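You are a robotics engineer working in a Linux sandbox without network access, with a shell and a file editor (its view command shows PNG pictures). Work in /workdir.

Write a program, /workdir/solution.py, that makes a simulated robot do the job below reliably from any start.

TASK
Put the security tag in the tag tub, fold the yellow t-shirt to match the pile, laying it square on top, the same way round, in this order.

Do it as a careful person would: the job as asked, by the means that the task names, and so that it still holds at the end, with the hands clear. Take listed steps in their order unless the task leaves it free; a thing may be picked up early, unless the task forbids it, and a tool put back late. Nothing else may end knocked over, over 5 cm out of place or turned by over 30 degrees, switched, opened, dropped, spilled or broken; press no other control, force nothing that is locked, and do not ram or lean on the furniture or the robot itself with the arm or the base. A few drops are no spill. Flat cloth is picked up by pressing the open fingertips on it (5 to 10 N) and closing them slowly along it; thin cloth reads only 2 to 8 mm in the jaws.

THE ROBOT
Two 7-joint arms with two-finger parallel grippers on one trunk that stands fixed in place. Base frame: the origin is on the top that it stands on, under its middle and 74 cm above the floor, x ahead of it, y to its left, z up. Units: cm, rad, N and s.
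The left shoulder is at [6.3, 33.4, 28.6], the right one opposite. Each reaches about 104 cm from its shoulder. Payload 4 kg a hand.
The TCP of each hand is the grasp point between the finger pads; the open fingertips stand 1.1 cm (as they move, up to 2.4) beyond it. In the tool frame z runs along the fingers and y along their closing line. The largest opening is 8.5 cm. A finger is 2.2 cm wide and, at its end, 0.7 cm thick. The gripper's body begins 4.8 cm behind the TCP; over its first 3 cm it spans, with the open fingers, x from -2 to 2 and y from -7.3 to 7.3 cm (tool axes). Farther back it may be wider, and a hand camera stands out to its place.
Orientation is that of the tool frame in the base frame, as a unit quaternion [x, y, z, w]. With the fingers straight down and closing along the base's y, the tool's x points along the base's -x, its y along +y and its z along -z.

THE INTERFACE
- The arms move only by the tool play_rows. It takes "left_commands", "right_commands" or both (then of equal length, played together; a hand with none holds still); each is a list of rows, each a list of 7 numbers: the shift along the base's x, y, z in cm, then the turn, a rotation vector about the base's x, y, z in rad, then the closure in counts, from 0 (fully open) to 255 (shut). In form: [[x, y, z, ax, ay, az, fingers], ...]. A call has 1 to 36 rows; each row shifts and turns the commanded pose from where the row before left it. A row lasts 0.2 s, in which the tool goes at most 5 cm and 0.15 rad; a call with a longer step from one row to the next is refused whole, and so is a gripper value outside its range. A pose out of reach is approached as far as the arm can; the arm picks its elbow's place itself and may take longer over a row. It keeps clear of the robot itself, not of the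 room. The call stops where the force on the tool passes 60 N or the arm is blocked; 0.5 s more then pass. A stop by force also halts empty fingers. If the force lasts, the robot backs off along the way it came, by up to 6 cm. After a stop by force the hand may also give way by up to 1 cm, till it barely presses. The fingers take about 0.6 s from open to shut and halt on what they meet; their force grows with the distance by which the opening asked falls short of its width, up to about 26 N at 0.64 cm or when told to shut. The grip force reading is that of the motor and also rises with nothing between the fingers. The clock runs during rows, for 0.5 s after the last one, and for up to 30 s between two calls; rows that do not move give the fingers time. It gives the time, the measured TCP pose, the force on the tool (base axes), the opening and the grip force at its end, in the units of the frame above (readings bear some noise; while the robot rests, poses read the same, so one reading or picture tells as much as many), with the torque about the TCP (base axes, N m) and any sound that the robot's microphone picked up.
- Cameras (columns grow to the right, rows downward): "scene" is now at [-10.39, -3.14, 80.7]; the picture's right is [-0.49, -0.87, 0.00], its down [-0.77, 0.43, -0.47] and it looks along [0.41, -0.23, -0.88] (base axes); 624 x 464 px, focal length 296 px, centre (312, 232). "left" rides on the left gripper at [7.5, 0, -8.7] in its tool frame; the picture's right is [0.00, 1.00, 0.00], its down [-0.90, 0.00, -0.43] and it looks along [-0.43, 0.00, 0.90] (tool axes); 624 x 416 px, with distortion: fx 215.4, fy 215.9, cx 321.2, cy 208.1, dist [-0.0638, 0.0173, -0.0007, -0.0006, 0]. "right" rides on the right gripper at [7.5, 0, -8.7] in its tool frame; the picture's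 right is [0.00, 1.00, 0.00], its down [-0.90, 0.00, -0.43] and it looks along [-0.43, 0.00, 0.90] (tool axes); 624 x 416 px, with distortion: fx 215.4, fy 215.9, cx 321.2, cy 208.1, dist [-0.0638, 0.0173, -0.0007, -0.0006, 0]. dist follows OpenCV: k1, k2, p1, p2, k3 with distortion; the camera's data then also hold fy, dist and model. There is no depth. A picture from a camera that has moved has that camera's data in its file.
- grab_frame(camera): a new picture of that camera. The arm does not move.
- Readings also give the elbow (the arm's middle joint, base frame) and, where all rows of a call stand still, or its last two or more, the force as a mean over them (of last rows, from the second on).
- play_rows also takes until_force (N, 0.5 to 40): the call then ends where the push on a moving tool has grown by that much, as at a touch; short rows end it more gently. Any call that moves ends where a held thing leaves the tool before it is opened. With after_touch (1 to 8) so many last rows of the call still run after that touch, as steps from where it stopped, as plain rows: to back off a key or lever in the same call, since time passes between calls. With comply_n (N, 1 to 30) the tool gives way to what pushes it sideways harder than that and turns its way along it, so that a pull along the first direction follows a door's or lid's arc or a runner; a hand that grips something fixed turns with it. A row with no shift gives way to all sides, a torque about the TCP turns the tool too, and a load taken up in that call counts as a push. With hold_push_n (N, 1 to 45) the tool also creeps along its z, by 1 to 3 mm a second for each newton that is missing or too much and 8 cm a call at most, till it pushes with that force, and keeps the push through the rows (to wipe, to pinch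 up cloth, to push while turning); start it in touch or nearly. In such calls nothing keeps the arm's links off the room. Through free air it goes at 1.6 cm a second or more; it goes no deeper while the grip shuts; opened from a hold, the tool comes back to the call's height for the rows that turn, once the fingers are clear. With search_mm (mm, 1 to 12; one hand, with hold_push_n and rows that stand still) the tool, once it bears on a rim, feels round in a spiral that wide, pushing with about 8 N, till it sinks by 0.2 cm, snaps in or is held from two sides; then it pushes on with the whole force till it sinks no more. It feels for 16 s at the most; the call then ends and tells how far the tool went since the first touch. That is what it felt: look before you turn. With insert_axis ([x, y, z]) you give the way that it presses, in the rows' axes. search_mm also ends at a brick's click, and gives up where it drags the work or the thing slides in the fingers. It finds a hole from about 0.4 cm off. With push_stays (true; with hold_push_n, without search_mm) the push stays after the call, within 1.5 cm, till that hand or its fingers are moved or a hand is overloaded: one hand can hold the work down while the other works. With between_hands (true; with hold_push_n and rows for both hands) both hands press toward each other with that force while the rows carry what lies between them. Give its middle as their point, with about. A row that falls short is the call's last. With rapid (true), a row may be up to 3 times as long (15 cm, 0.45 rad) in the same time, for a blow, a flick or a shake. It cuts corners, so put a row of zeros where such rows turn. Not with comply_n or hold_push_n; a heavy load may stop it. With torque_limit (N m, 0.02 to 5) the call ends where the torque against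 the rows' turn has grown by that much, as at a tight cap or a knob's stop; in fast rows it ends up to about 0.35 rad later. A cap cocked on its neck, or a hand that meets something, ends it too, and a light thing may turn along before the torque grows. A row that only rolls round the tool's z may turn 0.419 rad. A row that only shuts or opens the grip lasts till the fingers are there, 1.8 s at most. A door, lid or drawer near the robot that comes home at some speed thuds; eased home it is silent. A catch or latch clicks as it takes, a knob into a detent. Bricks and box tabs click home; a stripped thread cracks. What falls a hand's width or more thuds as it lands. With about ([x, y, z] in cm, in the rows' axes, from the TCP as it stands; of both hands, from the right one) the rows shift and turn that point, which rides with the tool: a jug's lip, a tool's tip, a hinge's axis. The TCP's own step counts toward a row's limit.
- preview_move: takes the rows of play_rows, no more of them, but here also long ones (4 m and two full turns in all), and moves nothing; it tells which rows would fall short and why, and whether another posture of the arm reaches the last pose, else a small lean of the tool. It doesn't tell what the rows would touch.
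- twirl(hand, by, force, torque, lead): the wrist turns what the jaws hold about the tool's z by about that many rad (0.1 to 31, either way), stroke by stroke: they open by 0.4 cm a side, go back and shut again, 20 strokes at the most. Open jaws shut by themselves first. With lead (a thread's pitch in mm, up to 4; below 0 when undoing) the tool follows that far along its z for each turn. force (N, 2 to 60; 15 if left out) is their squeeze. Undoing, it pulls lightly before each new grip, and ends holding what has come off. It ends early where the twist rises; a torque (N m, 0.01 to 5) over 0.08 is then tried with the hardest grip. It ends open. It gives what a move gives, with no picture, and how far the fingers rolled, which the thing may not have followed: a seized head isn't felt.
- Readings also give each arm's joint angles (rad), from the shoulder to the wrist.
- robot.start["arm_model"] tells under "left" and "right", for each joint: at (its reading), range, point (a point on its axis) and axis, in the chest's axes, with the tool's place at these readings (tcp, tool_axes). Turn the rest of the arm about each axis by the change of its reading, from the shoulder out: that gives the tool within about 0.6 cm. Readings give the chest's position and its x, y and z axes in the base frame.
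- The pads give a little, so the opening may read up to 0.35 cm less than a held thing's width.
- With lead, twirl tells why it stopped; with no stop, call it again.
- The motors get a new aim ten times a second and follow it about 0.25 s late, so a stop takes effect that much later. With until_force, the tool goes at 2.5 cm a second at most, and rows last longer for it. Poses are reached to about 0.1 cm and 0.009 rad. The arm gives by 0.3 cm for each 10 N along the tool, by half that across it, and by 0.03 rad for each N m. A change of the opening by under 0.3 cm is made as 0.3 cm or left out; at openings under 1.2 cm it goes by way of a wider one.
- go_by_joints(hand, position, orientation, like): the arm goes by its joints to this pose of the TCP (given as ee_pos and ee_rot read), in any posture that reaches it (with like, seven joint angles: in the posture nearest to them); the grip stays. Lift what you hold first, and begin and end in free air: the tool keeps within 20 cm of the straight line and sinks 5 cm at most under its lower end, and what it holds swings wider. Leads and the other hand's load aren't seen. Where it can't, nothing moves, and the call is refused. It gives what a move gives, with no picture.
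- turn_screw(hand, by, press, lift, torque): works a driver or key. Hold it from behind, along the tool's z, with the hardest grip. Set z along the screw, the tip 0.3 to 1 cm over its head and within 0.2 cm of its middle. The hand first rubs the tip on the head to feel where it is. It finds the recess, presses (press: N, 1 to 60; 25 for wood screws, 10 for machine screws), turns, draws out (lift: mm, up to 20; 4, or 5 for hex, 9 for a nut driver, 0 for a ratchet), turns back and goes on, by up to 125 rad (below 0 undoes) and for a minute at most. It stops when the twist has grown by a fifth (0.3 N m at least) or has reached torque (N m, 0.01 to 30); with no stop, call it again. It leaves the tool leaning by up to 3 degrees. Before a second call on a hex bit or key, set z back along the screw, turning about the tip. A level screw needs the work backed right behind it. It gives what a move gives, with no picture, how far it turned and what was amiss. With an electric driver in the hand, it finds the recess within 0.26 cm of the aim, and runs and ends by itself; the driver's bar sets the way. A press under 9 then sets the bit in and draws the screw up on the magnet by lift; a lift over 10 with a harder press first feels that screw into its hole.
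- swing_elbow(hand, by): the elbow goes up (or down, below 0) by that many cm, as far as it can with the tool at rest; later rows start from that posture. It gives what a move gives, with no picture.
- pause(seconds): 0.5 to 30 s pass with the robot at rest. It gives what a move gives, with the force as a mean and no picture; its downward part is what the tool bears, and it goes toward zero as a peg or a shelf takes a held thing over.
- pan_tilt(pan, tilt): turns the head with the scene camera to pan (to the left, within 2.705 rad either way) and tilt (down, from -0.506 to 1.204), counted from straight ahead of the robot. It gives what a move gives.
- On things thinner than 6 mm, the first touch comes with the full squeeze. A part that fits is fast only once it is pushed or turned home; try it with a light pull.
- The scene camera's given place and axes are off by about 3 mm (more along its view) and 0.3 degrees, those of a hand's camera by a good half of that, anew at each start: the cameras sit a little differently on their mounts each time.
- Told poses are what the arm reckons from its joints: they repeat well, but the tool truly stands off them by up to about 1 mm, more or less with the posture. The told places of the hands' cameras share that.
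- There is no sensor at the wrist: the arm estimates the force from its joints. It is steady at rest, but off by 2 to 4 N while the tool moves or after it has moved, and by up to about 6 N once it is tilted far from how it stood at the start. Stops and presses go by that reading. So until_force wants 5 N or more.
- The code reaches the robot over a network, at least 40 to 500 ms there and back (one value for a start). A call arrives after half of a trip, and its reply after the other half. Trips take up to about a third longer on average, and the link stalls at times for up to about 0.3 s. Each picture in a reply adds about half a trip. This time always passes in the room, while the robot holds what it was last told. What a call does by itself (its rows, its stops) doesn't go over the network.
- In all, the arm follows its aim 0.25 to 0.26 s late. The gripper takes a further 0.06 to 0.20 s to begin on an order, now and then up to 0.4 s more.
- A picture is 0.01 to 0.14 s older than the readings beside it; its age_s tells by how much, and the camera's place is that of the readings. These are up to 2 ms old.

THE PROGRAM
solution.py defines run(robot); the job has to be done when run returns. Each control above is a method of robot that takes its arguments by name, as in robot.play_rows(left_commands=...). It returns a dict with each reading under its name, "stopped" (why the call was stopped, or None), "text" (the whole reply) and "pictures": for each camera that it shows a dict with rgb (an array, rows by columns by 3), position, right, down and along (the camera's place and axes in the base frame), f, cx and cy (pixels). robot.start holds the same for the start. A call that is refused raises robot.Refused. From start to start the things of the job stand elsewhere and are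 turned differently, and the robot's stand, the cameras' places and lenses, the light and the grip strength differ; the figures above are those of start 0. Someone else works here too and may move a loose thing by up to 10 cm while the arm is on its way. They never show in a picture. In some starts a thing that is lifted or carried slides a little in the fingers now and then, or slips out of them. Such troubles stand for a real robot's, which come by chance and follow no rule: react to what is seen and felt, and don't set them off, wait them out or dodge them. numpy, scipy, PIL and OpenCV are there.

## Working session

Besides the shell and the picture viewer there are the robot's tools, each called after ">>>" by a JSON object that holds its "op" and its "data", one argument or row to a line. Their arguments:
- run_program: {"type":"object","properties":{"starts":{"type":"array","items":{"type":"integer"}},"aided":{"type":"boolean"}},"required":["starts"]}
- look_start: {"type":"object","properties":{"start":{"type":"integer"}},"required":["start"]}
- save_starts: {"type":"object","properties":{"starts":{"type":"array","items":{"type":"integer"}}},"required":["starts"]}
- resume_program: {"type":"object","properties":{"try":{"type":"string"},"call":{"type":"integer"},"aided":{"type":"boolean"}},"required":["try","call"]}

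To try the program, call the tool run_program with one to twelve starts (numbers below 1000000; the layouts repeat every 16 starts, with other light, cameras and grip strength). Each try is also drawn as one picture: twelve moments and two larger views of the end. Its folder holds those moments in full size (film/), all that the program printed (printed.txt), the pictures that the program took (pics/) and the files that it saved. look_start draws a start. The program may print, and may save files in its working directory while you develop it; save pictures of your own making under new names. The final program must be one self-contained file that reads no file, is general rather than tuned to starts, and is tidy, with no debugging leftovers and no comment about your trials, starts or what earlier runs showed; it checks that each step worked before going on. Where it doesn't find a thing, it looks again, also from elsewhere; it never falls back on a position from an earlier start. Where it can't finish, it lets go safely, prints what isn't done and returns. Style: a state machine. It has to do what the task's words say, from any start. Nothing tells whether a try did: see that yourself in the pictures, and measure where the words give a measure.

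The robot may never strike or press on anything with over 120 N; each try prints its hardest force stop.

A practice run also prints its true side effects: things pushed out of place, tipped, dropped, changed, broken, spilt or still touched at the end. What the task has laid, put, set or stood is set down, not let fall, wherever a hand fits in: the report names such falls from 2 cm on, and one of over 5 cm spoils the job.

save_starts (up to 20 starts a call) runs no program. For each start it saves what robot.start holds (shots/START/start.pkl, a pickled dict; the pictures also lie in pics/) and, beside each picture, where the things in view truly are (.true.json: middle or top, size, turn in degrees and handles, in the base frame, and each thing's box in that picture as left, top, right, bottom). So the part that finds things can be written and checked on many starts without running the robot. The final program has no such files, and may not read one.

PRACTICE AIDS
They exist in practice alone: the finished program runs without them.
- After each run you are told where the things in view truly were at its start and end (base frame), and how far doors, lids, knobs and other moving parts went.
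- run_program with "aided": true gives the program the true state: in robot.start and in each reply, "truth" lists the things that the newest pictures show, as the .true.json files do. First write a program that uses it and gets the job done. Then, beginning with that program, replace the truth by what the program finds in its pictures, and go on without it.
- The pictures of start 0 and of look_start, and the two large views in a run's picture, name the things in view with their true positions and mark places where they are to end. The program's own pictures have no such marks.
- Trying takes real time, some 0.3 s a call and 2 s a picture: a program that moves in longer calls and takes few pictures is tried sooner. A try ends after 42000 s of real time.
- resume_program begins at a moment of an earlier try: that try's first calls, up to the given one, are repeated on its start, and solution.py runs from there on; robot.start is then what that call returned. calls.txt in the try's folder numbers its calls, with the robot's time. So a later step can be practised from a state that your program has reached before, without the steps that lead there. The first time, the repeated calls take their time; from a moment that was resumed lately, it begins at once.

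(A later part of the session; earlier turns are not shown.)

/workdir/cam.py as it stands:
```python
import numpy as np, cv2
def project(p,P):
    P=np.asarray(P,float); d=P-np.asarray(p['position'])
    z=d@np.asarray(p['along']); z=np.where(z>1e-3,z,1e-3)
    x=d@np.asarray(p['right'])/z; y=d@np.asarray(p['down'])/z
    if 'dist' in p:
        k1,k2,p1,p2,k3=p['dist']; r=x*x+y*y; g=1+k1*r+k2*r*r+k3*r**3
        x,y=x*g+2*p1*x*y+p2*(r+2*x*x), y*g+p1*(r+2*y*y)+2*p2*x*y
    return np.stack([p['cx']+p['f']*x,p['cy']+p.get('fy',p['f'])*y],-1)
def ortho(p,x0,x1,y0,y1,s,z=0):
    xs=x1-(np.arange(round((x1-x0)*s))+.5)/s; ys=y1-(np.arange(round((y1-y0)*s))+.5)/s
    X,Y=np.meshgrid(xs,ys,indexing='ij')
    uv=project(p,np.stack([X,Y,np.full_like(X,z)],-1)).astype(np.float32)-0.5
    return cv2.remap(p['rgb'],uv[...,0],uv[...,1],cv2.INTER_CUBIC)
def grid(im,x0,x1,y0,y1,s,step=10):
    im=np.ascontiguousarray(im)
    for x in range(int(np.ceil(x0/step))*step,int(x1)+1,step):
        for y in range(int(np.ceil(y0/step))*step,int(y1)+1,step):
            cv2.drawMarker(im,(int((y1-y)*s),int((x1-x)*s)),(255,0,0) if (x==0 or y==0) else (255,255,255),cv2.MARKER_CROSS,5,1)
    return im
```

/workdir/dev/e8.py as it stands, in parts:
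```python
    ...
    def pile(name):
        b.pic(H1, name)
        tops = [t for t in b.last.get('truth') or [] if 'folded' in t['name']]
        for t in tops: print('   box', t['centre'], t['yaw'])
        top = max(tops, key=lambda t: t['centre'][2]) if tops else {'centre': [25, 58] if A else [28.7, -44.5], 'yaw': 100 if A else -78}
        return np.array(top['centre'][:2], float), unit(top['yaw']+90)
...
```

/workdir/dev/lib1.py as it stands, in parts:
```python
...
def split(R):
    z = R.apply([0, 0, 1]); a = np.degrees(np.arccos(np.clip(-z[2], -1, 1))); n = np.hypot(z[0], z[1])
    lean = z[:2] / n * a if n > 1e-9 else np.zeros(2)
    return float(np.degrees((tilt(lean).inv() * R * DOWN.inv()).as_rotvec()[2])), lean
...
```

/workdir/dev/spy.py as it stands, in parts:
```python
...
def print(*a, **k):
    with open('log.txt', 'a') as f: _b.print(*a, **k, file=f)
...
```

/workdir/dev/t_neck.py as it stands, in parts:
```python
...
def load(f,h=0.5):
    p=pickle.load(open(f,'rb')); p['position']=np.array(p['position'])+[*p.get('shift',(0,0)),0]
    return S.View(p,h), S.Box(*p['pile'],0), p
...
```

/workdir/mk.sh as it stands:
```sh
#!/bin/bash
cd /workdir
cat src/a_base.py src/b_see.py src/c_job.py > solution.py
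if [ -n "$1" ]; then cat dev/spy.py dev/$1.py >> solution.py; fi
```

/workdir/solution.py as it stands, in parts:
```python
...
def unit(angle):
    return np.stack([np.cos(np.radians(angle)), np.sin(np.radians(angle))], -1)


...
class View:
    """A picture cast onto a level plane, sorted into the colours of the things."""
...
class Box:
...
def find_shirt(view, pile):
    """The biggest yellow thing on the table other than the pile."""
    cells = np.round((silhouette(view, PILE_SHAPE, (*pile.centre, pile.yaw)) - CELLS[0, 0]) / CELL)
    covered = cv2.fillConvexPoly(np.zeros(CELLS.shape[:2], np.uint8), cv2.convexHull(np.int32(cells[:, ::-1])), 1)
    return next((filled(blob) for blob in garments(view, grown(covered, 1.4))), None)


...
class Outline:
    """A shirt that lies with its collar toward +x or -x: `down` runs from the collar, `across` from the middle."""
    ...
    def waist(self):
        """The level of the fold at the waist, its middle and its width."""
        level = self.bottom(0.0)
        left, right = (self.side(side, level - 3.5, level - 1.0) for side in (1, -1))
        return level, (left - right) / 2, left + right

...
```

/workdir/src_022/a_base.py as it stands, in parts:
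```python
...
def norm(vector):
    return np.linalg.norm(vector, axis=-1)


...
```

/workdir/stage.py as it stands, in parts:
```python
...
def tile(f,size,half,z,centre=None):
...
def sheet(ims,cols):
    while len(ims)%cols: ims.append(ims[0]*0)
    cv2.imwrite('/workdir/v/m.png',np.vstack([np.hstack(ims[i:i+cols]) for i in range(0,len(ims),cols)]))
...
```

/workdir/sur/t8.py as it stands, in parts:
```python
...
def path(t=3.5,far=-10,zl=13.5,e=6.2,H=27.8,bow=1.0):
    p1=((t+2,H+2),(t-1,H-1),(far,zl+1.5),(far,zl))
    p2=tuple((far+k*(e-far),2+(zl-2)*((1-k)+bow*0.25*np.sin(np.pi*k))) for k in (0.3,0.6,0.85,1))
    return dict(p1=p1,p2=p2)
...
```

View /workdir/v/m1.png

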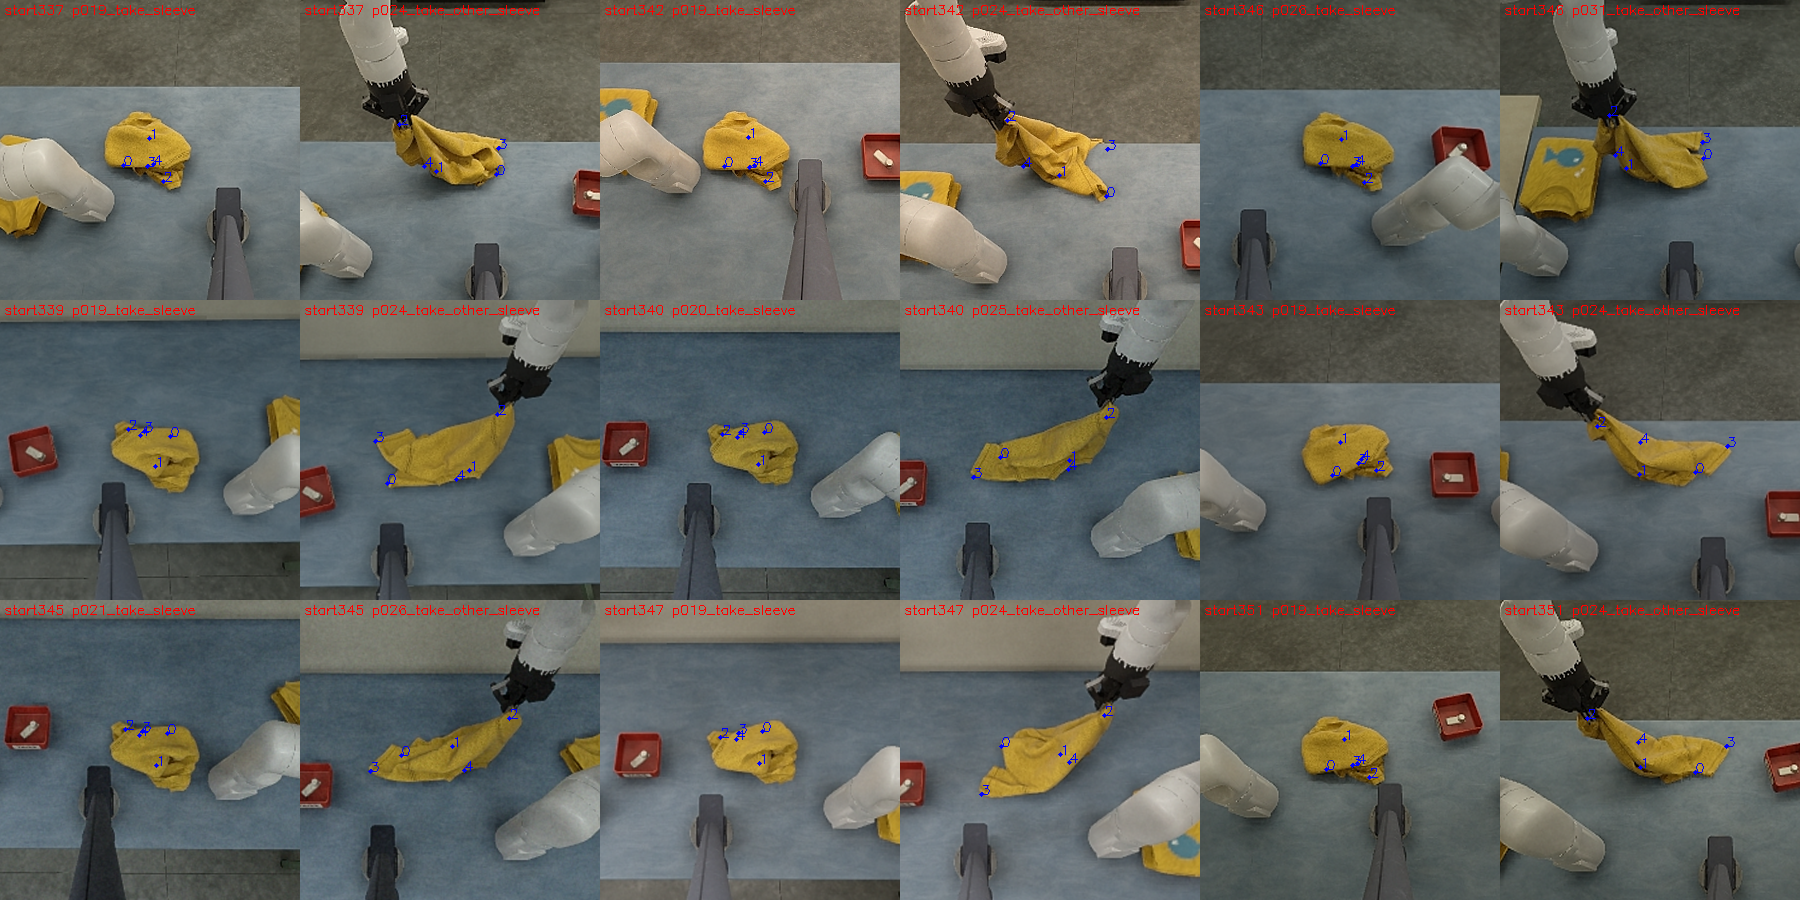

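```bash
cd /workdir; cat > hangdir.py <<'EOF'
import sys,glob,re,ast,numpy as np
def H(v): return np.degrees(np.arctan2(v[1],v[0]))
wrap=lambda a:(a+180)%360-180
def sh(l):
    m=re.search(r'hem (\[\[.*?\]\]) slv (\[\[.*?\]\]) neck (\[.*?\])',l); return np.array(ast.literal_eval(m[1])+ast.literal_eval(m[2])+[ast.literal_eval(m[3])])
def pose(l):
    m=re.search(r' ([lr]) (\[.*?\]) (\d+) (\[.*?\])',l); return m[1],np.array(ast.literal_eval(m[2])),int(m[3]),ast.literal_eval(m[4])
for run in sys.argv[1:]:
  for d in sorted(glob.glob(f'runs/{run}_*'),key=lambda d:int(d.split('start')[1])):
    try: L=open(d+'/log.txt').read().split('\n')
    except: continue
    if '== trail' not in L: continue
    i=L.index('== trail')
    if any('FORCED' in l for l in L[i:i+8]) and not any(l.startswith('#') for l in L[i+1:i+2]): continue
    try:
        pin=[l for l in L[:i] if l.startswith('#')][-1]; h,p0,y0,_=pose(pin)
        s0=sh([l for l in L[:i] if 'shirt hem' in l][0])
        rest=L[i+1:]; j=[k for k,l in enumerate(rest) if l.startswith('#')]
        _,p1,y1,ln=pose(rest[j[0]]); s1=sh([l for l in rest[j[0]:j[1]] if 'shirt hem' in l][0]); n=re.search(r' n(\d+)',rest[j[0]])[1]
        _,p2,y2,_=pose(rest[j[1]]); s2=sh([l for l in rest[j[1]:j[2]] if 'shirt hem' in l][0])
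        tr=-90 if h=='l' else 90; sd=-np.sign(tr)
        print(f"{d[5:8]}/{d.split('start')[1]:>3} L{int(d.split('start')[1])%16:2} {h} pin({p0[0]:.0f},{p0[1]:.0f}) yaw {y0}->{y1} ({wrap(y1-y0):+4d}) hangy {p1[1]:5.1f} n{n} cuff hd {wrap(H(s1[3]-p1)-tr):+4.0f} r{np.linalg.norm((s1[3]-p1)[:2]):4.1f} c-h {wrap(H(s1[3]-s1[0])-tr):+4.0f} {np.linalg.norm((s1[3]-s1[0])[:2]):4.1f} neck {wrap(H(s1[4]-s1[1])-tr):+4.0f}| tail c {sd*(p2[1]-s2[3][1]):4.1f} x{s2[3][0]:4.1f} h {sd*(p2[1]-s2[0][1]):4.1f} x{s2[0][0]:4.1f}")
    except Exception as e: print(d,'?',repr(e)[:50])
EOF
python hangdir.py 019 022 024
```

```text
024/336 L 0 l pin(9,-20) yaw 216->175 ( -41) hangy -15.0 n19 cuff hd  +65 r 9.8 c-h  +57 14.0 neck +149| tail c  6.4 x37.5 h -5.1 x26.0
024/337 L 1 l pin(11,14) yaw 221->190 ( -31) hangy -12.7 n20 cuff hd  +71 r10.7 c-h  +66 12.4 neck +110| tail c 21.9 x40.9 h 20.7 x29.5
024/338 L 2 r pin(35,-4) yaw 216->190 ( -26) hangy  10.8 n18 cuff hd  +36 r 6.9 c-h  +19 12.1 neck +116| tail c  8.1 x26.4 h -5.4 x31.3
024/339 L 3 r pin(26,-2) yaw 226->190 ( -36) hangy   5.2 n17 cuff hd   +5 r 8.4 c-h  -27 12.8 neck  +68| tail c 28.8 x33.1 h 25.4 x20.3
024/340 L 4 r pin(25,-4) yaw 239->192 ( -47) hangy   2.7 n17 cuff hd  +39 r 8.2 c-h  +18 12.1 neck +112| tail c 28.2 x23.0 h 20.8 x29.2
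024/342 L 6 l pin(3,9) yaw 195->160 ( -35) hangy  -3.0 n19 cuff hd  +55 r10.0 c-h  +60 13.8 neck +167| tail c 21.5 x40.3 h 21.7 x23.4
024/343 L 7 l pin(17,-2) yaw 222->161 ( -61) hangy  -3.5 n18 cuff hd  +28 r10.8 c-h  +21 15.7 neck +116| tail c 31.0 x35.4 h 22.0 x27.4
024/344 L 8 l pin(11,6) yaw 231->176 ( -55) hangy  -2.9 n18 cuff hd  +50 r10.1 c-h  +27 11.4 neck +124| tail c  4.9 x36.3 h -7.5 x27.7
024/345 L 9 r pin(21,-5) yaw 231->190 ( -41) hangy   3.0 n17 cuff hd  +27 r 8.2 c-h  +22 12.3 neck +104| tail c 30.2 x24.9 h 21.4 x29.8
024/346 L10 l pin(16,-30) yaw 220->190 ( -30) hangy -15.1 n18 cuff hd +100 r11.6 c-h  +92  7.1 neck +138| tail c 21.2 x39.4 h 21.2 x34.2
024/347 L11 r pin(26,-1) yaw 246->190 ( -56) hangy   2.5 n17 cuff hd  +71 r11.5 c-h  +58 14.0 neck  +72| tail c 25.7 x17.7 h 19.7 x32.2
024/351 L15 l pin(11,3) yaw 232->191 ( -41) hangy  -2.7 n17 cuff hd  +18 r 7.9 c-h  +14 13.6 neck +124| tail c 29.0 x35.5 h 20.4 x27.7
```

```bash
cd /workdir; ls runs | cut -c1-3 | uniq -c | tr '\n' ' '; grep -h "^==" runs/022_start320/log.txt | tr '\n' ' '; echo;  grep -h "^==" runs/019_start320/log.txt | tr '\n' ' '; echo; grep -n -A28 "def take_sleeve" src_022/c_job.py | head -70;  awk '/^== take_sleeve/{c++} c==1' runs/022_start321/log.txt | head -16 | cut -c1-220
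```

```text
      1 002       1 003       1 004       1 005       6 006      12 008      12 010      12 012       1 013      12 014      12 015      12 016      12 017      12 019       1 020       1 021      12 022      12 024 == survey == take_tag == place_tag == check_tag == plan_lane == take_sleeve == take_other_sleeve == regather == take_sleeve == drag_out == take_sleeve == drag_out == take_sleeve == take_other_sleeve == spread == take_hem == lay_flat == take_waist == lay_halved == check_halved == fetch_pile == take_side == lay_on_pile == inspect == return_pile == finish 
== survey == take_tag == place_tag == check_tag == plan_lane == take_sleeve == take_other_sleeve == spread == take_hem == lay_flat == take_waist == lay_halved == fetch_pile == take_side == lay_on_pile == inspect == return_pile == finish 
361:    def take_sleeve(self):
362-        """Pinches the cuff that sticks out of the heap or, on a new beginning, the end that is aimed at."""
363-        hand, mask = self.first, self.shirt(self.scene()) & (CELLS[..., 0] < self.edge - 2)
364-        ends = find_ends(mask) if self.aim is None else [farthest_end(mask, self.aim)]
365-        if not ends:
366-            return self.start_over(2)
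367-        tip, inward = ends[0]
368-        spot = tip + 1.2 * unit(inward)
369-        self.turn = wrap(self.trailing() + 85 - inward)
370-        wanted = 195 + wrap(2 * (inward + 15 + self.turn - 195)) / 2 - self.turn
371-        plans = [plan_grip(hand, (*spot, 0.5), [wanted + slack]) for slack in range(-45, 46, 15)]
372-        _, yaw, lean = min(plans, key=lambda plan: plan[0] + 0.6 * abs(plan[1] - wanted))
373-        if self.pinch({hand: (spot, yaw, lean)}):
374-            return 'drag_out' if self.drags else 'take_other_sleeve'
375-        self.let_go({hand: -unit(inward)})
376-        self.park(hand)
377-        return 'take_sleeve'
378-
379-    def trailing(self):
380-        """The heading from the hand that holds the shirt toward the other one."""
381-        return -90.0 * SIDE[self.first]
382-
383-    def trail(self, *points):
384-        """Lets the shirt hang from one hand and draws it along the lane, toward that hand's side. points: (y, z)."""
385-        hand, start = self.first, self.arms.tip(self.first)
386-        hang, *path = ((30.0, self.lane_y + SIDE[hand] * y, z) for y, z in points)
387-        self.arms.go(hand, To(start + (excess(18 - start[0]) / 2 + 2, 0, excess(22 - start[2]))),
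388-                     To(hang, yaw=self.arms.yaw(hand) + self.turn, lean=(0, 0)), To(), least=[5, 7, 5])
389-        self.turn = 0.0
== take_sleeve
#19 t=None real=3 grab_frame scene
#20 t=52.7 real=12   l [10.6,13.4,15.0] 223 [0,12] F2 w4.87 q[1.7,0.1,0.3,2.3,0.0,1.0,-2.1] n18
#21 t=56.9 real=91   l [10.6,13.3,0.4] 223 [0,12] F2 w0.25 q[1.6,0.6,0.2,2.4,-0.2,0.4,-1.9] n13
      shirt hem [[16.0, 26.7, 0.2], [23.6, 20.7, 0.1]] slv [[11.6, 15.9, 0.1], [14.4, 19.5, 3.7]] neck [15.1, 18.4, 2.9] top 7.9 open 0.21
== take_other_sleeve
#22 t=61.6 real=160   l [29.9,-12.7,49.6] 190 [6,-10] F2 w0.25 q[1.3,0.4,0.5,0.6,-0.2,1.9,-1.2] n19
      shirt hem [[25.2, -12.0, 8.2], [27.7, -14.2, 24.5]] slv [[28.4, -13.3, 46.3], [35.3, -20.3, 8.5]] neck [30.9, -7.8, 27.9] top 52.3 open 0.11
#23 t=65.4 real=147   l [30.0,17.3,22.6] 190 [0,0] F1 w0.25 q[1.1,0.0,0.6,2.1,-0.0,1.1,-0.7] n14
      shirt hem [[25.5, -6.5, 0.2], [26.6, 7.1, 1.4]] slv [[28.3, 16.9, 19.5], [34.6, -11.6, 0.1]] neck [35.8, 13.5, 0.7] top 25.3 open 0.27
      pile [9.9, 51.8]165
#24 t=None real=14 grab_frame scene
      shirt hem [[25.5, -6.5, 0.2], [26.6, 7.1, 1.4]] slv [[28.4, 17.0, 19.4], [34.6, -11.6, 0.1]] neck [36.0, 13.5, 0.8] top 25.3 open 0.28
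#25 t=70.5 real=147   r [34.4,-10.8,15.0] 282 [0,0] F2 w4.93 q[-0.1,0.5,-1.0,2.0,0.5,1.0,0.6] n16
      shirt hem [[25.5, -6.5, 0.2], [26.6, 7.1, 1.4]] slv [[28.4, 16.9, 19.5], [34.6, -11.6, 0.1]] neck [35.9, 13.5, 0.8] top 25.3 open 0.27
#26 t=73.9 real=115   r [34.4,-10.9,0.2] 282 [0,0] F4 w0.53 q[0.2,0.7,-0.6,2.1,0.9,0.6,0.3] n13
```

```bash
cd /workdir; sed -i "s/if '== trail' not in L: continue/key='== trail' if '== trail' in L else '== take_other_sleeve'\n    if key not in L: continue/; s/i=L.index('== trail')/i=L.index(key)/" hangdir.py; python hangdir.py 015 016 017 019 022 | sort -k2,3 -s | cut -c1-170
```

```text
017/  0 L 0 l pin(8,-19) yaw 216->175 ( -41) hangy -15.0 n18 cuff hd  +81 r 9.3 c-h  +51 10.9 neck +137| tail c 24.0 x39.6 h 17.9 x28.5
015/  1 L 1 l pin(11,14) yaw 220->190 ( -30) hangy -12.5 n20 cuff hd  +31 r 9.1 c-h  +48 12.5 neck +133| tail c 28.6 x33.1 h 24.0 x23.0
017/  1 L 1 l pin(11,14) yaw 220->190 ( -30) hangy -12.6 n20 cuff hd  +41 r 8.2 c-h  +29 11.4 neck +136| tail c 29.0 x35.4 h 20.6 x29.3
015/  2 L 2 r pin(35,-4) yaw 216->190 ( -26) hangy  11.1 n18 cuff hd  +33 r 8.7 c-h  +18 13.1 neck +114| tail c 27.2 x22.5 h 20.6 x32.0
017/  2 L 2 r pin(35,-4) yaw 216->190 ( -26) hangy  11.2 n18 cuff hd  +30 r 7.9 c-h  +24 12.1 neck +116| tail c 29.2 x25.3 h 20.8 x30.9
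015/  4 L 4 r pin(25,-4) yaw 240->191 ( -49) hangy   2.7 n17 cuff hd  +29 r 8.7 c-h  +21 12.3 neck +102| tail c 30.2 x24.2 h 24.2 x31.1
017/  4 L 4 r pin(25,-4) yaw 240->191 ( -49) hangy   2.7 n17 cuff hd  +22 r 6.2 c-h   +6 11.2 neck  +93| tail c 30.6 x25.7 h 23.1 x29.2
015/  5 L 5 l pin(15,4) yaw 230->160 ( -70) hangy  -2.8 n19 cuff hd  +43 r 9.9 c-h  +48 13.4 neck +144| tail c 29.2 x36.9 h 24.0 x25.9
017/  5 L 5 l pin(15,4) yaw 228->161 ( -67) hangy  -2.8 n19 cuff hd  +58 r 8.3 c-h  +50 13.1 neck +149| tail c 28.0 x39.1 h 23.2 x27.1
015/  6 L 6 l pin(4,9) yaw 193->161 ( -32) hangy  -3.1 n19 cuff hd  +46 r 9.8 c-h  +38 13.4 neck +137| tail c 27.1 x37.5 h 19.7 x28.0
015/  7 L 7 l pin(17,-2) yaw 222->161 ( -61) hangy  -3.0 n18 cuff hd  +44 r10.6 c-h  +10 13.4 neck +118| tail c 31.1 x36.3 h 22.7 x31.1
017/  7 L 7 l pin(17,-2) yaw 223->161 ( -62) hangy  -3.0 n18 cuff hd   +6 r 9.3 c-h   +6 14.4 neck +108| tail c 30.7 x33.7 h 22.4 x27.5
015/  8 L 8 l pin(11,6) yaw 230->176 ( -54) hangy  -3.1 n19 cuff hd  +52 r13.7 c-h  +40 13.6 neck  +29| tail c 27.0 x40.8 h 16.6 x28.5
015/  9 L 9 r pin(21,-6) yaw 229->190 ( -39) hangy   2.6 n17 cuff hd  +31 r 7.7 c-h   +4 11.7 neck +103| tail c 28.1 x23.6 h 21.1 x29.6
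017/  9 L 9 r pin(21,-6) yaw 231->190 ( -41) hangy   2.6 n17 cuff hd  -12 r 7.0 c-h  -27 12.0 neck  +64| tail c 28.0 x30.2 h 19.7 x28.0
015/ 10 L10 l pin(16,-30) yaw 221->190 ( -31) hangy -35.3 n17 cuff hd  +52 r 8.1 c-h  +38 12.6 neck +147| tail c 24.5 x37.7 h 16.3 x26.3
015/ 11 L11 r pin(26,-0) yaw 247->191 ( -56) hangy   3.1 n17 cuff hd   +3 r 8.4 c-h   +8 13.9 neck  +94| tail c 29.7 x25.1 h 22.1 x32.0
017/ 11 L11 r pin(26,-0) yaw 247->190 ( -57) hangy   3.0 n17 cuff hd  -24 r 7.3 c-h  -47 14.8 neck  +62| tail c 29.2 x31.6 h 21.3 x25.6
015/ 12 L12 l pin(20,-5) yaw 230->160 ( -70) hangy  -5.5 n19 cuff hd  +35 r 9.1 c-h  +31 12.7 neck +121| tail c 30.6 x35.7 h 22.3 x29.2
017/ 12 L12 l pin(20,-5) yaw 227->160 ( -67) hangy  -5.2 n18 cuff hd  +55 r10.9 c-h  +36 13.4 neck  +73| tail c 29.5 x39.1 h 23.3 x30.8
015/ 13 L13 l pin(16,-2) yaw 232->162 ( -70) hangy  -3.4 n19 cuff hd  +31 r 9.4 c-h  +19 13.8 neck +116| tail c 29.3 x37.1 h 22.3 x27.6
017/ 13 L13 l pin(17,-2) yaw 232->162 ( -70) hangy  -3.3 n19 cuff hd  +57 r 9.4 c-h  +56 13.6 neck +147| tail c 29.0 x38.8 h 24.2 x26.8
017/ 14 L14 r pin(26,2) yaw 227->190 ( -37) hangy   8.0 n17 cuff hd  +29 r 7.8 c-h  +18 11.5 neck  +99| tail c 29.5 x27.0 h 21.0 x29.1
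017/ 15 L15 l pin(11,3) yaw 233->191 ( -42) hangy  -2.4 n18 cuff hd  +20 r 7.8 c-h  -11 13.1 neck +108| tail c 27.8 x34.6 h 16.7 x30.7
019/320 L 0 l pin(8,-19) yaw 217->175 ( -42) hangy -15.1 n18 cuff hd  +73 r 9.8 c-h  +40 11.3 neck +127| tail c 25.9 x38.7 h 18.2 x29.7
022/320 L 0 l pin(9,-19) yaw 216->175 ( -41) hangy -15.0 n18 cuff hd  +72 r 8.9 c-h  +30  9.9 neck +160| tail c  4.2 x36.5 h -6.7 x33.2
019/321 L 1 l pin(10,14) yaw 220->190 ( -30) hangy -12.6 n20 cuff hd  +43 r 9.4 c-h  +57 14.1 neck +164| tail c 28.3 x36.9 h 24.0 x22.2
022/321 L 1 l pin(11,13) yaw 223->190 ( -33) hangy -12.7 n19 cuff hd  +35 r 9.3 c-h  +51 13.1 neck +153| tail c 28.9 x34.6 h 23.8 x25.5
019/322 L 2 r pin(35,-4) yaw 217->190 ( -27) hangy  11.0 n18 cuff hd  +48 r 9.7 c-h  +21 15.1 neck +129| tail c 29.4 x25.9 h 17.0 x30.5
022/322 L 2 r pin(35,-4) yaw 218->190 ( -28) hangy  11.0 n18 cuff hd  +25 r 6.6 c-h  -15 13.1 neck  +90| tail c  6.7 x26.6 h -8.4 x27.2
019/323 L 3 r pin(26,-3) yaw 222->190 ( -32) hangy   5.2 n17 cuff hd  +22 r 7.4 c-h  +17 12.5 neck  +99| tail c 29.7 x25.6 h 22.4 x31.2
022/323 L 3 r pin(26,-3) yaw 223->190 ( -33) hangy   5.2 n17 cuff hd  +28 r 7.5 c-h  +12 11.6 neck +106| tail c 28.5 x24.8 h 20.1 x28.5
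019/324 L 4 r pin(24,-4) yaw 239->190 ( -49) hangy   2.4 n17 cuff hd  +28 r 7.6 c-h   -6 11.0 neck +169| tail c 28.1 x24.3 h 21.9 x26.4
022/324 L 4 r pin(24,-4) yaw 239->190 ( -49) hangy   2.5 n17 cuff hd   +5 r 7.5 c-h   +9 12.1 neck  +89| tail c 29.1 x26.4 h 21.9 x31.5
019/325 L 5 l pin(14,4) yaw 231->162 ( -69) hangy  -2.9 n19 cuff hd  +48 r 7.9 c-h  +11 10.8 neck +130| tail c 28.2 x37.0 h 19.8 x32.6
022/325 L 5 l pin(14,4) yaw 231->162 ( -69) hangy  -3.1 n19 cuff hd  +58 r11.4 c-h  +43 13.8 neck +123| tail c 28.7 x40.1 h 19.5 x30.0
019/327 L 7 l pin(17,-2) yaw 236->176 ( -60) hangy  -3.1 n18 cuff hd  +83 r12.3 c-h  +72 14.0 neck +107| tail c 23.2 x42.2 h 19.2 x27.6
022/327 L 7 l pin(17,-2) yaw 221->161 ( -60) hangy  -3.2 n18 cuff hd  +21 r 9.1 c-h  +12 14.7 neck +132| tail c 30.7 x37.1 h 22.6 x27.5
019/329 L 9 r pin(21,-5) yaw 231->191 ( -40) hangy   2.9 n17 cuff hd  +17 r 6.8 c-h  +12 12.7 neck  +93| tail c 29.3 x27.4 h 21.7 x31.8
022/329 L 9 r pin(21,-5) yaw 231->191 ( -40) hangy   2.9 n17 cuff hd  +18 r 8.3 c-h   +8 13.8 neck  +92| tail c 29.3 x26.6 h 22.2 x30.7
019/331 L11 r pin(26,-1) yaw 247->191 ( -56) hangy   2.9 n17 cuff hd  +38 r 8.8 c-h   +6 11.3 neck +113| tail c 28.3 x23.2 h 20.8 x28.0
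022/331 L11 r pin(26,-1) yaw 246->190 ( -56) hangy   2.9 n17 cuff hd  +43 r 8.9 c-h  +14 11.2 neck +118| tail c 28.6 x22.9 h 22.2 x27.1
019/333 L13 l pin(17,-2) yaw 233->161 ( -72) hangy  -3.2 n19 cuff hd  +48 r 8.9 c-h  +42 14.5 neck +143| tail c 28.2 x36.8 h 18.8 x24.6
022/333 L13 l pin(17,-2) yaw 232->161 ( -71) hangy  -3.3 n19 cuff hd  +33 r 9.5 c-h  +25 15.1 neck +119| tail c 29.7 x36.3 h 17.9 x26.5
019/334 L14 r pin(26,2) yaw 228->190 ( -38) hangy   8.0 n17 cuff hd  +31 r 8.1 c-h  +24 12.1 neck +109| tail c 30.0 x24.7 h 22.1 x31.4
022/334 L14 r pin(26,2) yaw 228->190 ( -38) hangy   7.9 n17 cuff hd  +31 r 7.4 c-h  +22 11.5 neck +107| tail c 29.8 x26.2 h 22.6 x31.4
019/335 L15 l pin(11,3) yaw 233->190 ( -43) hangy  -2.6 n18 cuff hd  +30 r 8.3 c-h   +9 13.0 neck +113| tail c 28.0 x34.9 h 18.8 x30.9
022/335 L15 l pin(11,3) yaw 232->191 ( -41) hangy  -2.7 n17 cuff hd  +78 r 9.6 c-h  +71  9.9 neck +127| tail c 24.5 x40.5 h 15.5 x30.1
```

```bash
cd /workdir; cat meas.py | head -40; python meas.py 024; python stage.py 024 take_corners:0,lay_flat:0,take_waist:0,check_halved:0,take_waist:1,check_halved:1,take_waist:2,check_halved:2 4 400 24 0.5 351; cp v/m.png v/m1.png; python stage.py 024 check_halved:-1,inspect:0 3 500 19 8.5 342 345 351; cp v/m.png v/m2.png
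```

```text
# usage: meas.py run : the fold in the top box's frame (along: + toward the collar; across: + toward the outer side)
import sys,glob,pickle,numpy as np,re
def unit(a): return np.array([np.cos(np.radians(a)),np.sin(np.radians(a))])
for d in sorted(glob.glob(f'runs/{sys.argv[1]}_*'),key=lambda d:int(d.split('start')[1])):
    fs=sorted(glob.glob(d+'/p*_inspect.pkl'))
    L=open(d+'/log.txt').read(); hv=re.findall(r'halved: (.*)',L); op=re.findall(r"SIDE_OPENING': ([\d.]+)",L)
    if not fs: print(d[14:],'--'); continue
    p=pickle.load(open(fs[-2] if len(fs)>1 else fs[0],'rb'))
    if not p.get('truth'): print(d[14:],'no truth'); continue
    B=sorted([t for t in p['truth'] if 'folded' in t['name']],key=lambda t:-t['centre'][2])[0]; T=[t for t in p['truth'] if 'own_corners' in t][0]
    u=unit(B['yaw']+90); c=np.array(B['centre'][:2]); v=np.array([-u[1],u[0]]); v*=np.sign(v[1]*c[1])
    f=lambda P:(np.array(P)[...,:2]-c)@np.array([u,v]).T
    C=f(T['corners']); e=f(p['pile'][0]); n=f(T['neck'])
    key=lambda a,b: C[np.argmax(C@(a,b))]
    print(d[14:],'A' if u[0]<0 else 'B','co',*key(1,1).round(1),'ci',*key(1,-1).round(1),'wo',*key(-1,1).round(1),'wi',*key(-1,-1).round(1),'| neck',*n.round(1),'mid',*f(T['centre']).round(1),'top',T['top_z'],'est',*e.round(1),f"{(p['pile'][1]-B['yaw']-90+180)%360-180:.0f}",'|',re.sub('[a-z]+ ','',hv[-1]) if hv else '',*op)
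336 --
337 --
338 --
339 --
340 --
342 A co 11.2 8.2 ci 9.3 -7.1 wo -12.5 5.6 wi -10.6 -8.8 | neck 11.6 1.5 mid -1.2 -0.2 top 10.2 est -1.2 0.2 2 | 24.0 -0.7 3.8 0.0
343 --
344 --
345 B co 10.6 7.7 ci 9.7 -8.8 wo -10.5 6.2 wi -9.9 -8.5 | neck 9.9 1.2 mid -0.4 -0.6 top 10.7 est 0.2 0.3 1 | 21.0 0.2 2.0 -0.9
346 --
347 --
351 A co 10.3 8.7 ci 9.1 -7.8 wo -11.1 6.9 wi -10.9 -8.6 | neck 11.1 -0.7 mid -0.6 0.1 top 10.4 est -0.9 0.3 2 | 22.2 0.1 2.4 0.0
```

View /workdir/v/m1.png

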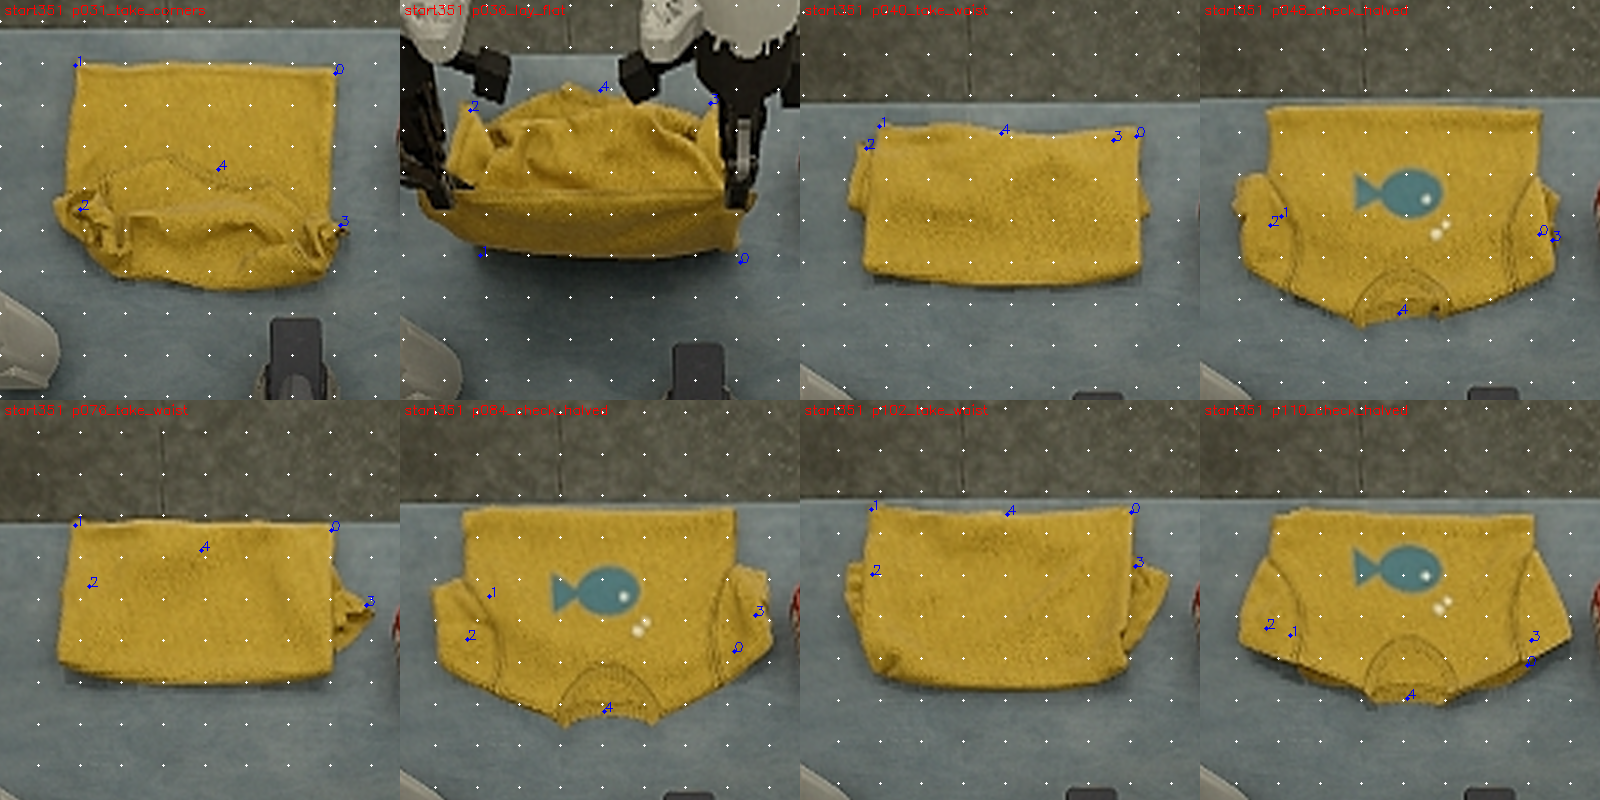

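View /workdir/v/m2.png

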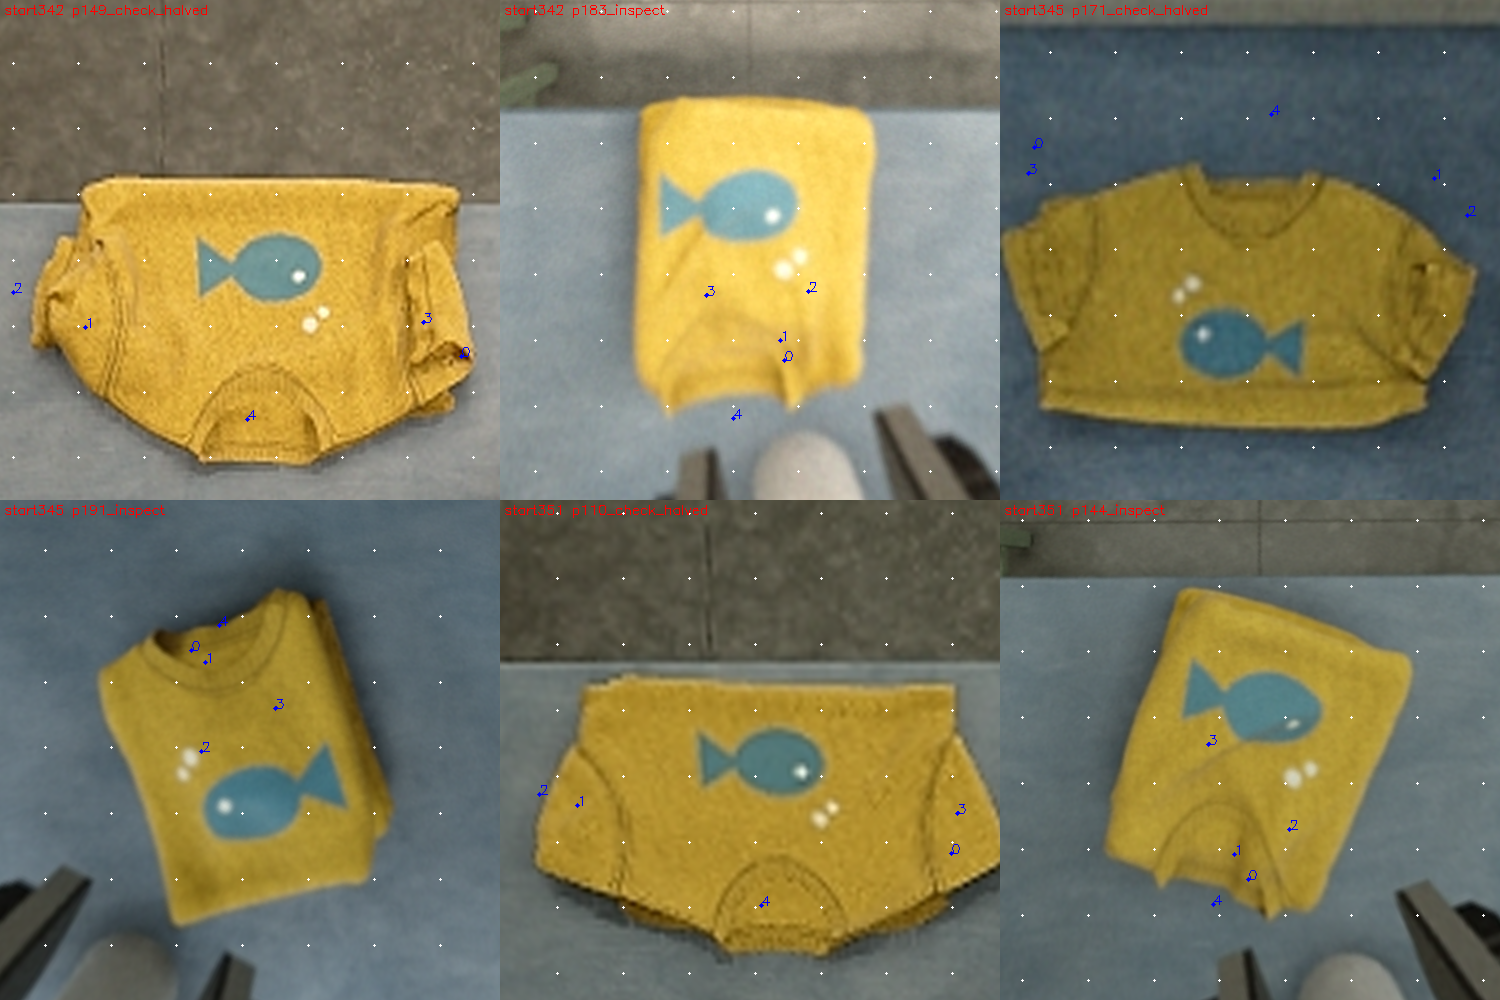

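```bash
cd /workdir; ./mk.sh; cat > dev/t_flat.py <<'EOF'
import sys,glob,pickle,re; sys.path.insert(0,'..'); sys.path.insert(0,'.')
from solution import *
from stage import tile,sheet
def V(f,h=0.5):
    p=dict(pickle.load(open(f,'rb'))); p['position']=np.array(p['position'])+[*p.get('shift',(0,0)),0]; return p,View(p,h)
ims=[]
for run in sys.argv[1:]:
  for d in sorted(glob.glob(f'runs/{run}_*'),key=lambda d:int(d.split('start')[1])):
    fs=sorted(glob.glob(d+'/p*.pkl'))
    for i,f in enumerate(fs):
        if not f.endswith('lay_flat.pkl'): continue
        p,v=V(f); pile=Box(*p['pile'],0); col=np.sign(unit(pile.yaw)[0]); way=-col
        m=find_shirt(v,pile); o=Outline(m,way); hx=p['tips']['left'][0]; land=hx+way*24
        T=[t for t in p['truth'] if 'own_corners' in t][0]
        txt=f"{f[5:8]}/{d.split('start')[1]} {'A' if col<0 else 'B'} land {land:.1f} collar {o.collar-way*land:+.1f} neck {way*(T['neck'][0]-land):+.1f} z{T['neck'][2]:.1f}"
        for g in fs[i+1:i+3]:
            try:
                q,w=V(g)
                if 'take_waist' in g: txt+=f" | dbl {Outline(find_shirt(w,pile),way).waist()[0]:.1f}"
                if 'check_halved' in g or 'fetch_pile' in g: txt+=f" | halved {Outline(find_shirt(w,pile),col).waist()[0]:.1f}"
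            except Exception as e: pass
        print(txt); ims.append(tile(f,225,20,0.5,np.array([land-way*10,p['tips']['left'][1]/2+p['tips']['right'][1]/2])))
sheet(ims,8)
EOF
python dev/t_flat.py 019 022 024 | sort -k2,2 -s
```

```text
019/320 A land 43.0 collar -1.2 neck -0.8 z0.3 | dbl 21.8 | halved 22.0
019/321 A land 39.2 collar -0.2 neck +0.2 z0.8 | dbl 21.6 | halved 21.8
019/325 A land 40.0 collar -0.2 neck -0.8 z0.3 | dbl 20.8 | halved 24.0
019/327 A land 43.0 collar -1.8 neck -1.3 z0.7 | dbl 21.4 | halved 22.4
019/333 A land 39.0 collar -1.4 neck -1.2 z0.4 | dbl 20.6 | halved 24.2
019/335 A land 43.0 collar -0.8 neck -1.0 z0.2 | dbl 21.2 | halved 22.2
022/320 A land 43.0 collar -1.0 neck -2.7 z0.2 | dbl 19.8 | halved 23.8
022/325 A land 67.0 collar -76.6 neck -18.7 z0.6
022/325 A land 40.0 collar -2.6 neck -2.6 z0.7 | dbl 21.0 | halved 22.0
022/327 A land 43.0 collar -2.2 neck -2.0 z0.2 | dbl 19.4
022/333 A land 39.0 collar -1.8 neck -1.5 z0.2 | dbl 20.6 | halved 23.8
022/333 A land 39.0 collar -2.8 neck -2.2 z0.4 | dbl 20.6 | halved 22.4
022/335 A land 43.0 collar -0.2 neck -0.4 z0.7 | dbl 21.2 | halved 22.8
024/342 A land 39.4 collar -2.6 neck -4.5 z0.6 | dbl 21.0
024/342 A land 39.4 collar -2.2 neck -3.9 z0.2 | dbl 20.4 | halved 24.0
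024/343 A land 43.0 collar -1.6 neck -1.7 z0.2 | dbl 20.8
024/346 A land 43.0 collar -0.6 neck -1.5 z0.2 | dbl 19.8 | halved 23.4
024/346 A land 43.0 collar -4.6 neck -5.3 z0.7 | dbl 20.4 | halved 22.0
024/351 A land 43.0 collar -3.2 neck -3.1 z0.4 | dbl 19.2 | halved 25.7
024/351 A land 43.0 collar -0.4 neck -2.4 z0.2 | dbl 19.6 | halved 25.0
024/351 A land 43.0 collar -2.2 neck -1.4 z0.9 | dbl 21.0 | halved 22.2
019/322 B land 28.0 collar -0.6 neck -1.1 z0.5 | dbl 23.2 | halved 21.8
019/323 B land 28.0 collar -1.4 neck -1.8 z0.4 | dbl 22.8 | halved 21.2
019/324 B land 26.9 collar -0.9 neck -1.4 z0.2 | dbl 22.6 | halved 21.8
019/329 B land 27.7 collar -0.9 neck -1.7 z1.2 | dbl 23.0
019/331 B land 26.5 collar -1.1 neck -1.8 z0.3 | dbl 21.0 | halved 21.4
019/334 B land 28.0 collar +0.2 neck -0.9 z0.6 | dbl 23.4 | halved 21.6
022/323 B land 1.0 collar -20.6 neck -22.9 z2.8
022/323 B land 28.0 collar -11.8 neck -15.3 z0.2 | dbl 21.5
022/323 B land 28.0 collar -17.8 neck -22.8 z5.1 | dbl 13.0 | dbl 14.0
022/324 B land 26.9 collar +0.5 neck -0.6 z0.2 | dbl 22.0 | halved 21.8
022/324 B land 26.9 collar -15.1 neck -26.3 z3.1 | dbl 14.0
022/329 B land 27.7 collar -0.3 neck -1.0 z0.6 | dbl 22.2
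022/329 B land 27.7 collar -2.1 neck -2.9 z0.2 | dbl 20.6 | halved 21.0
022/331 B land 26.5 collar +0.1 neck -0.8 z0.4 | dbl 21.6 | halved 22.0
022/334 B land 28.0 collar -1.0 neck -1.6 z0.2 | dbl 21.6 | halved 22.4
022/334 B land 28.0 collar -14.6 neck -26.7 z1.7 | dbl 17.0
024/339 B land 28.0 collar -1.2 neck -1.2 z2.0
024/340 B land 28.0 collar -1.4 neck -1.7 z0.3 | dbl 21.6 | halved 21.6
024/340 B land 28.0 collar -1.8 neck -2.4 z0.4 | dbl 20.0
024/345 B land 26.9 collar -2.1 neck -2.6 z0.8
024/345 B land 26.9 collar -1.1 neck -1.7 z0.6 | dbl 21.4 | halved 21.6
024/345 B land 26.9 collar -0.5 neck -1.2 z0.6 | dbl 21.4 | halved 20.8
```

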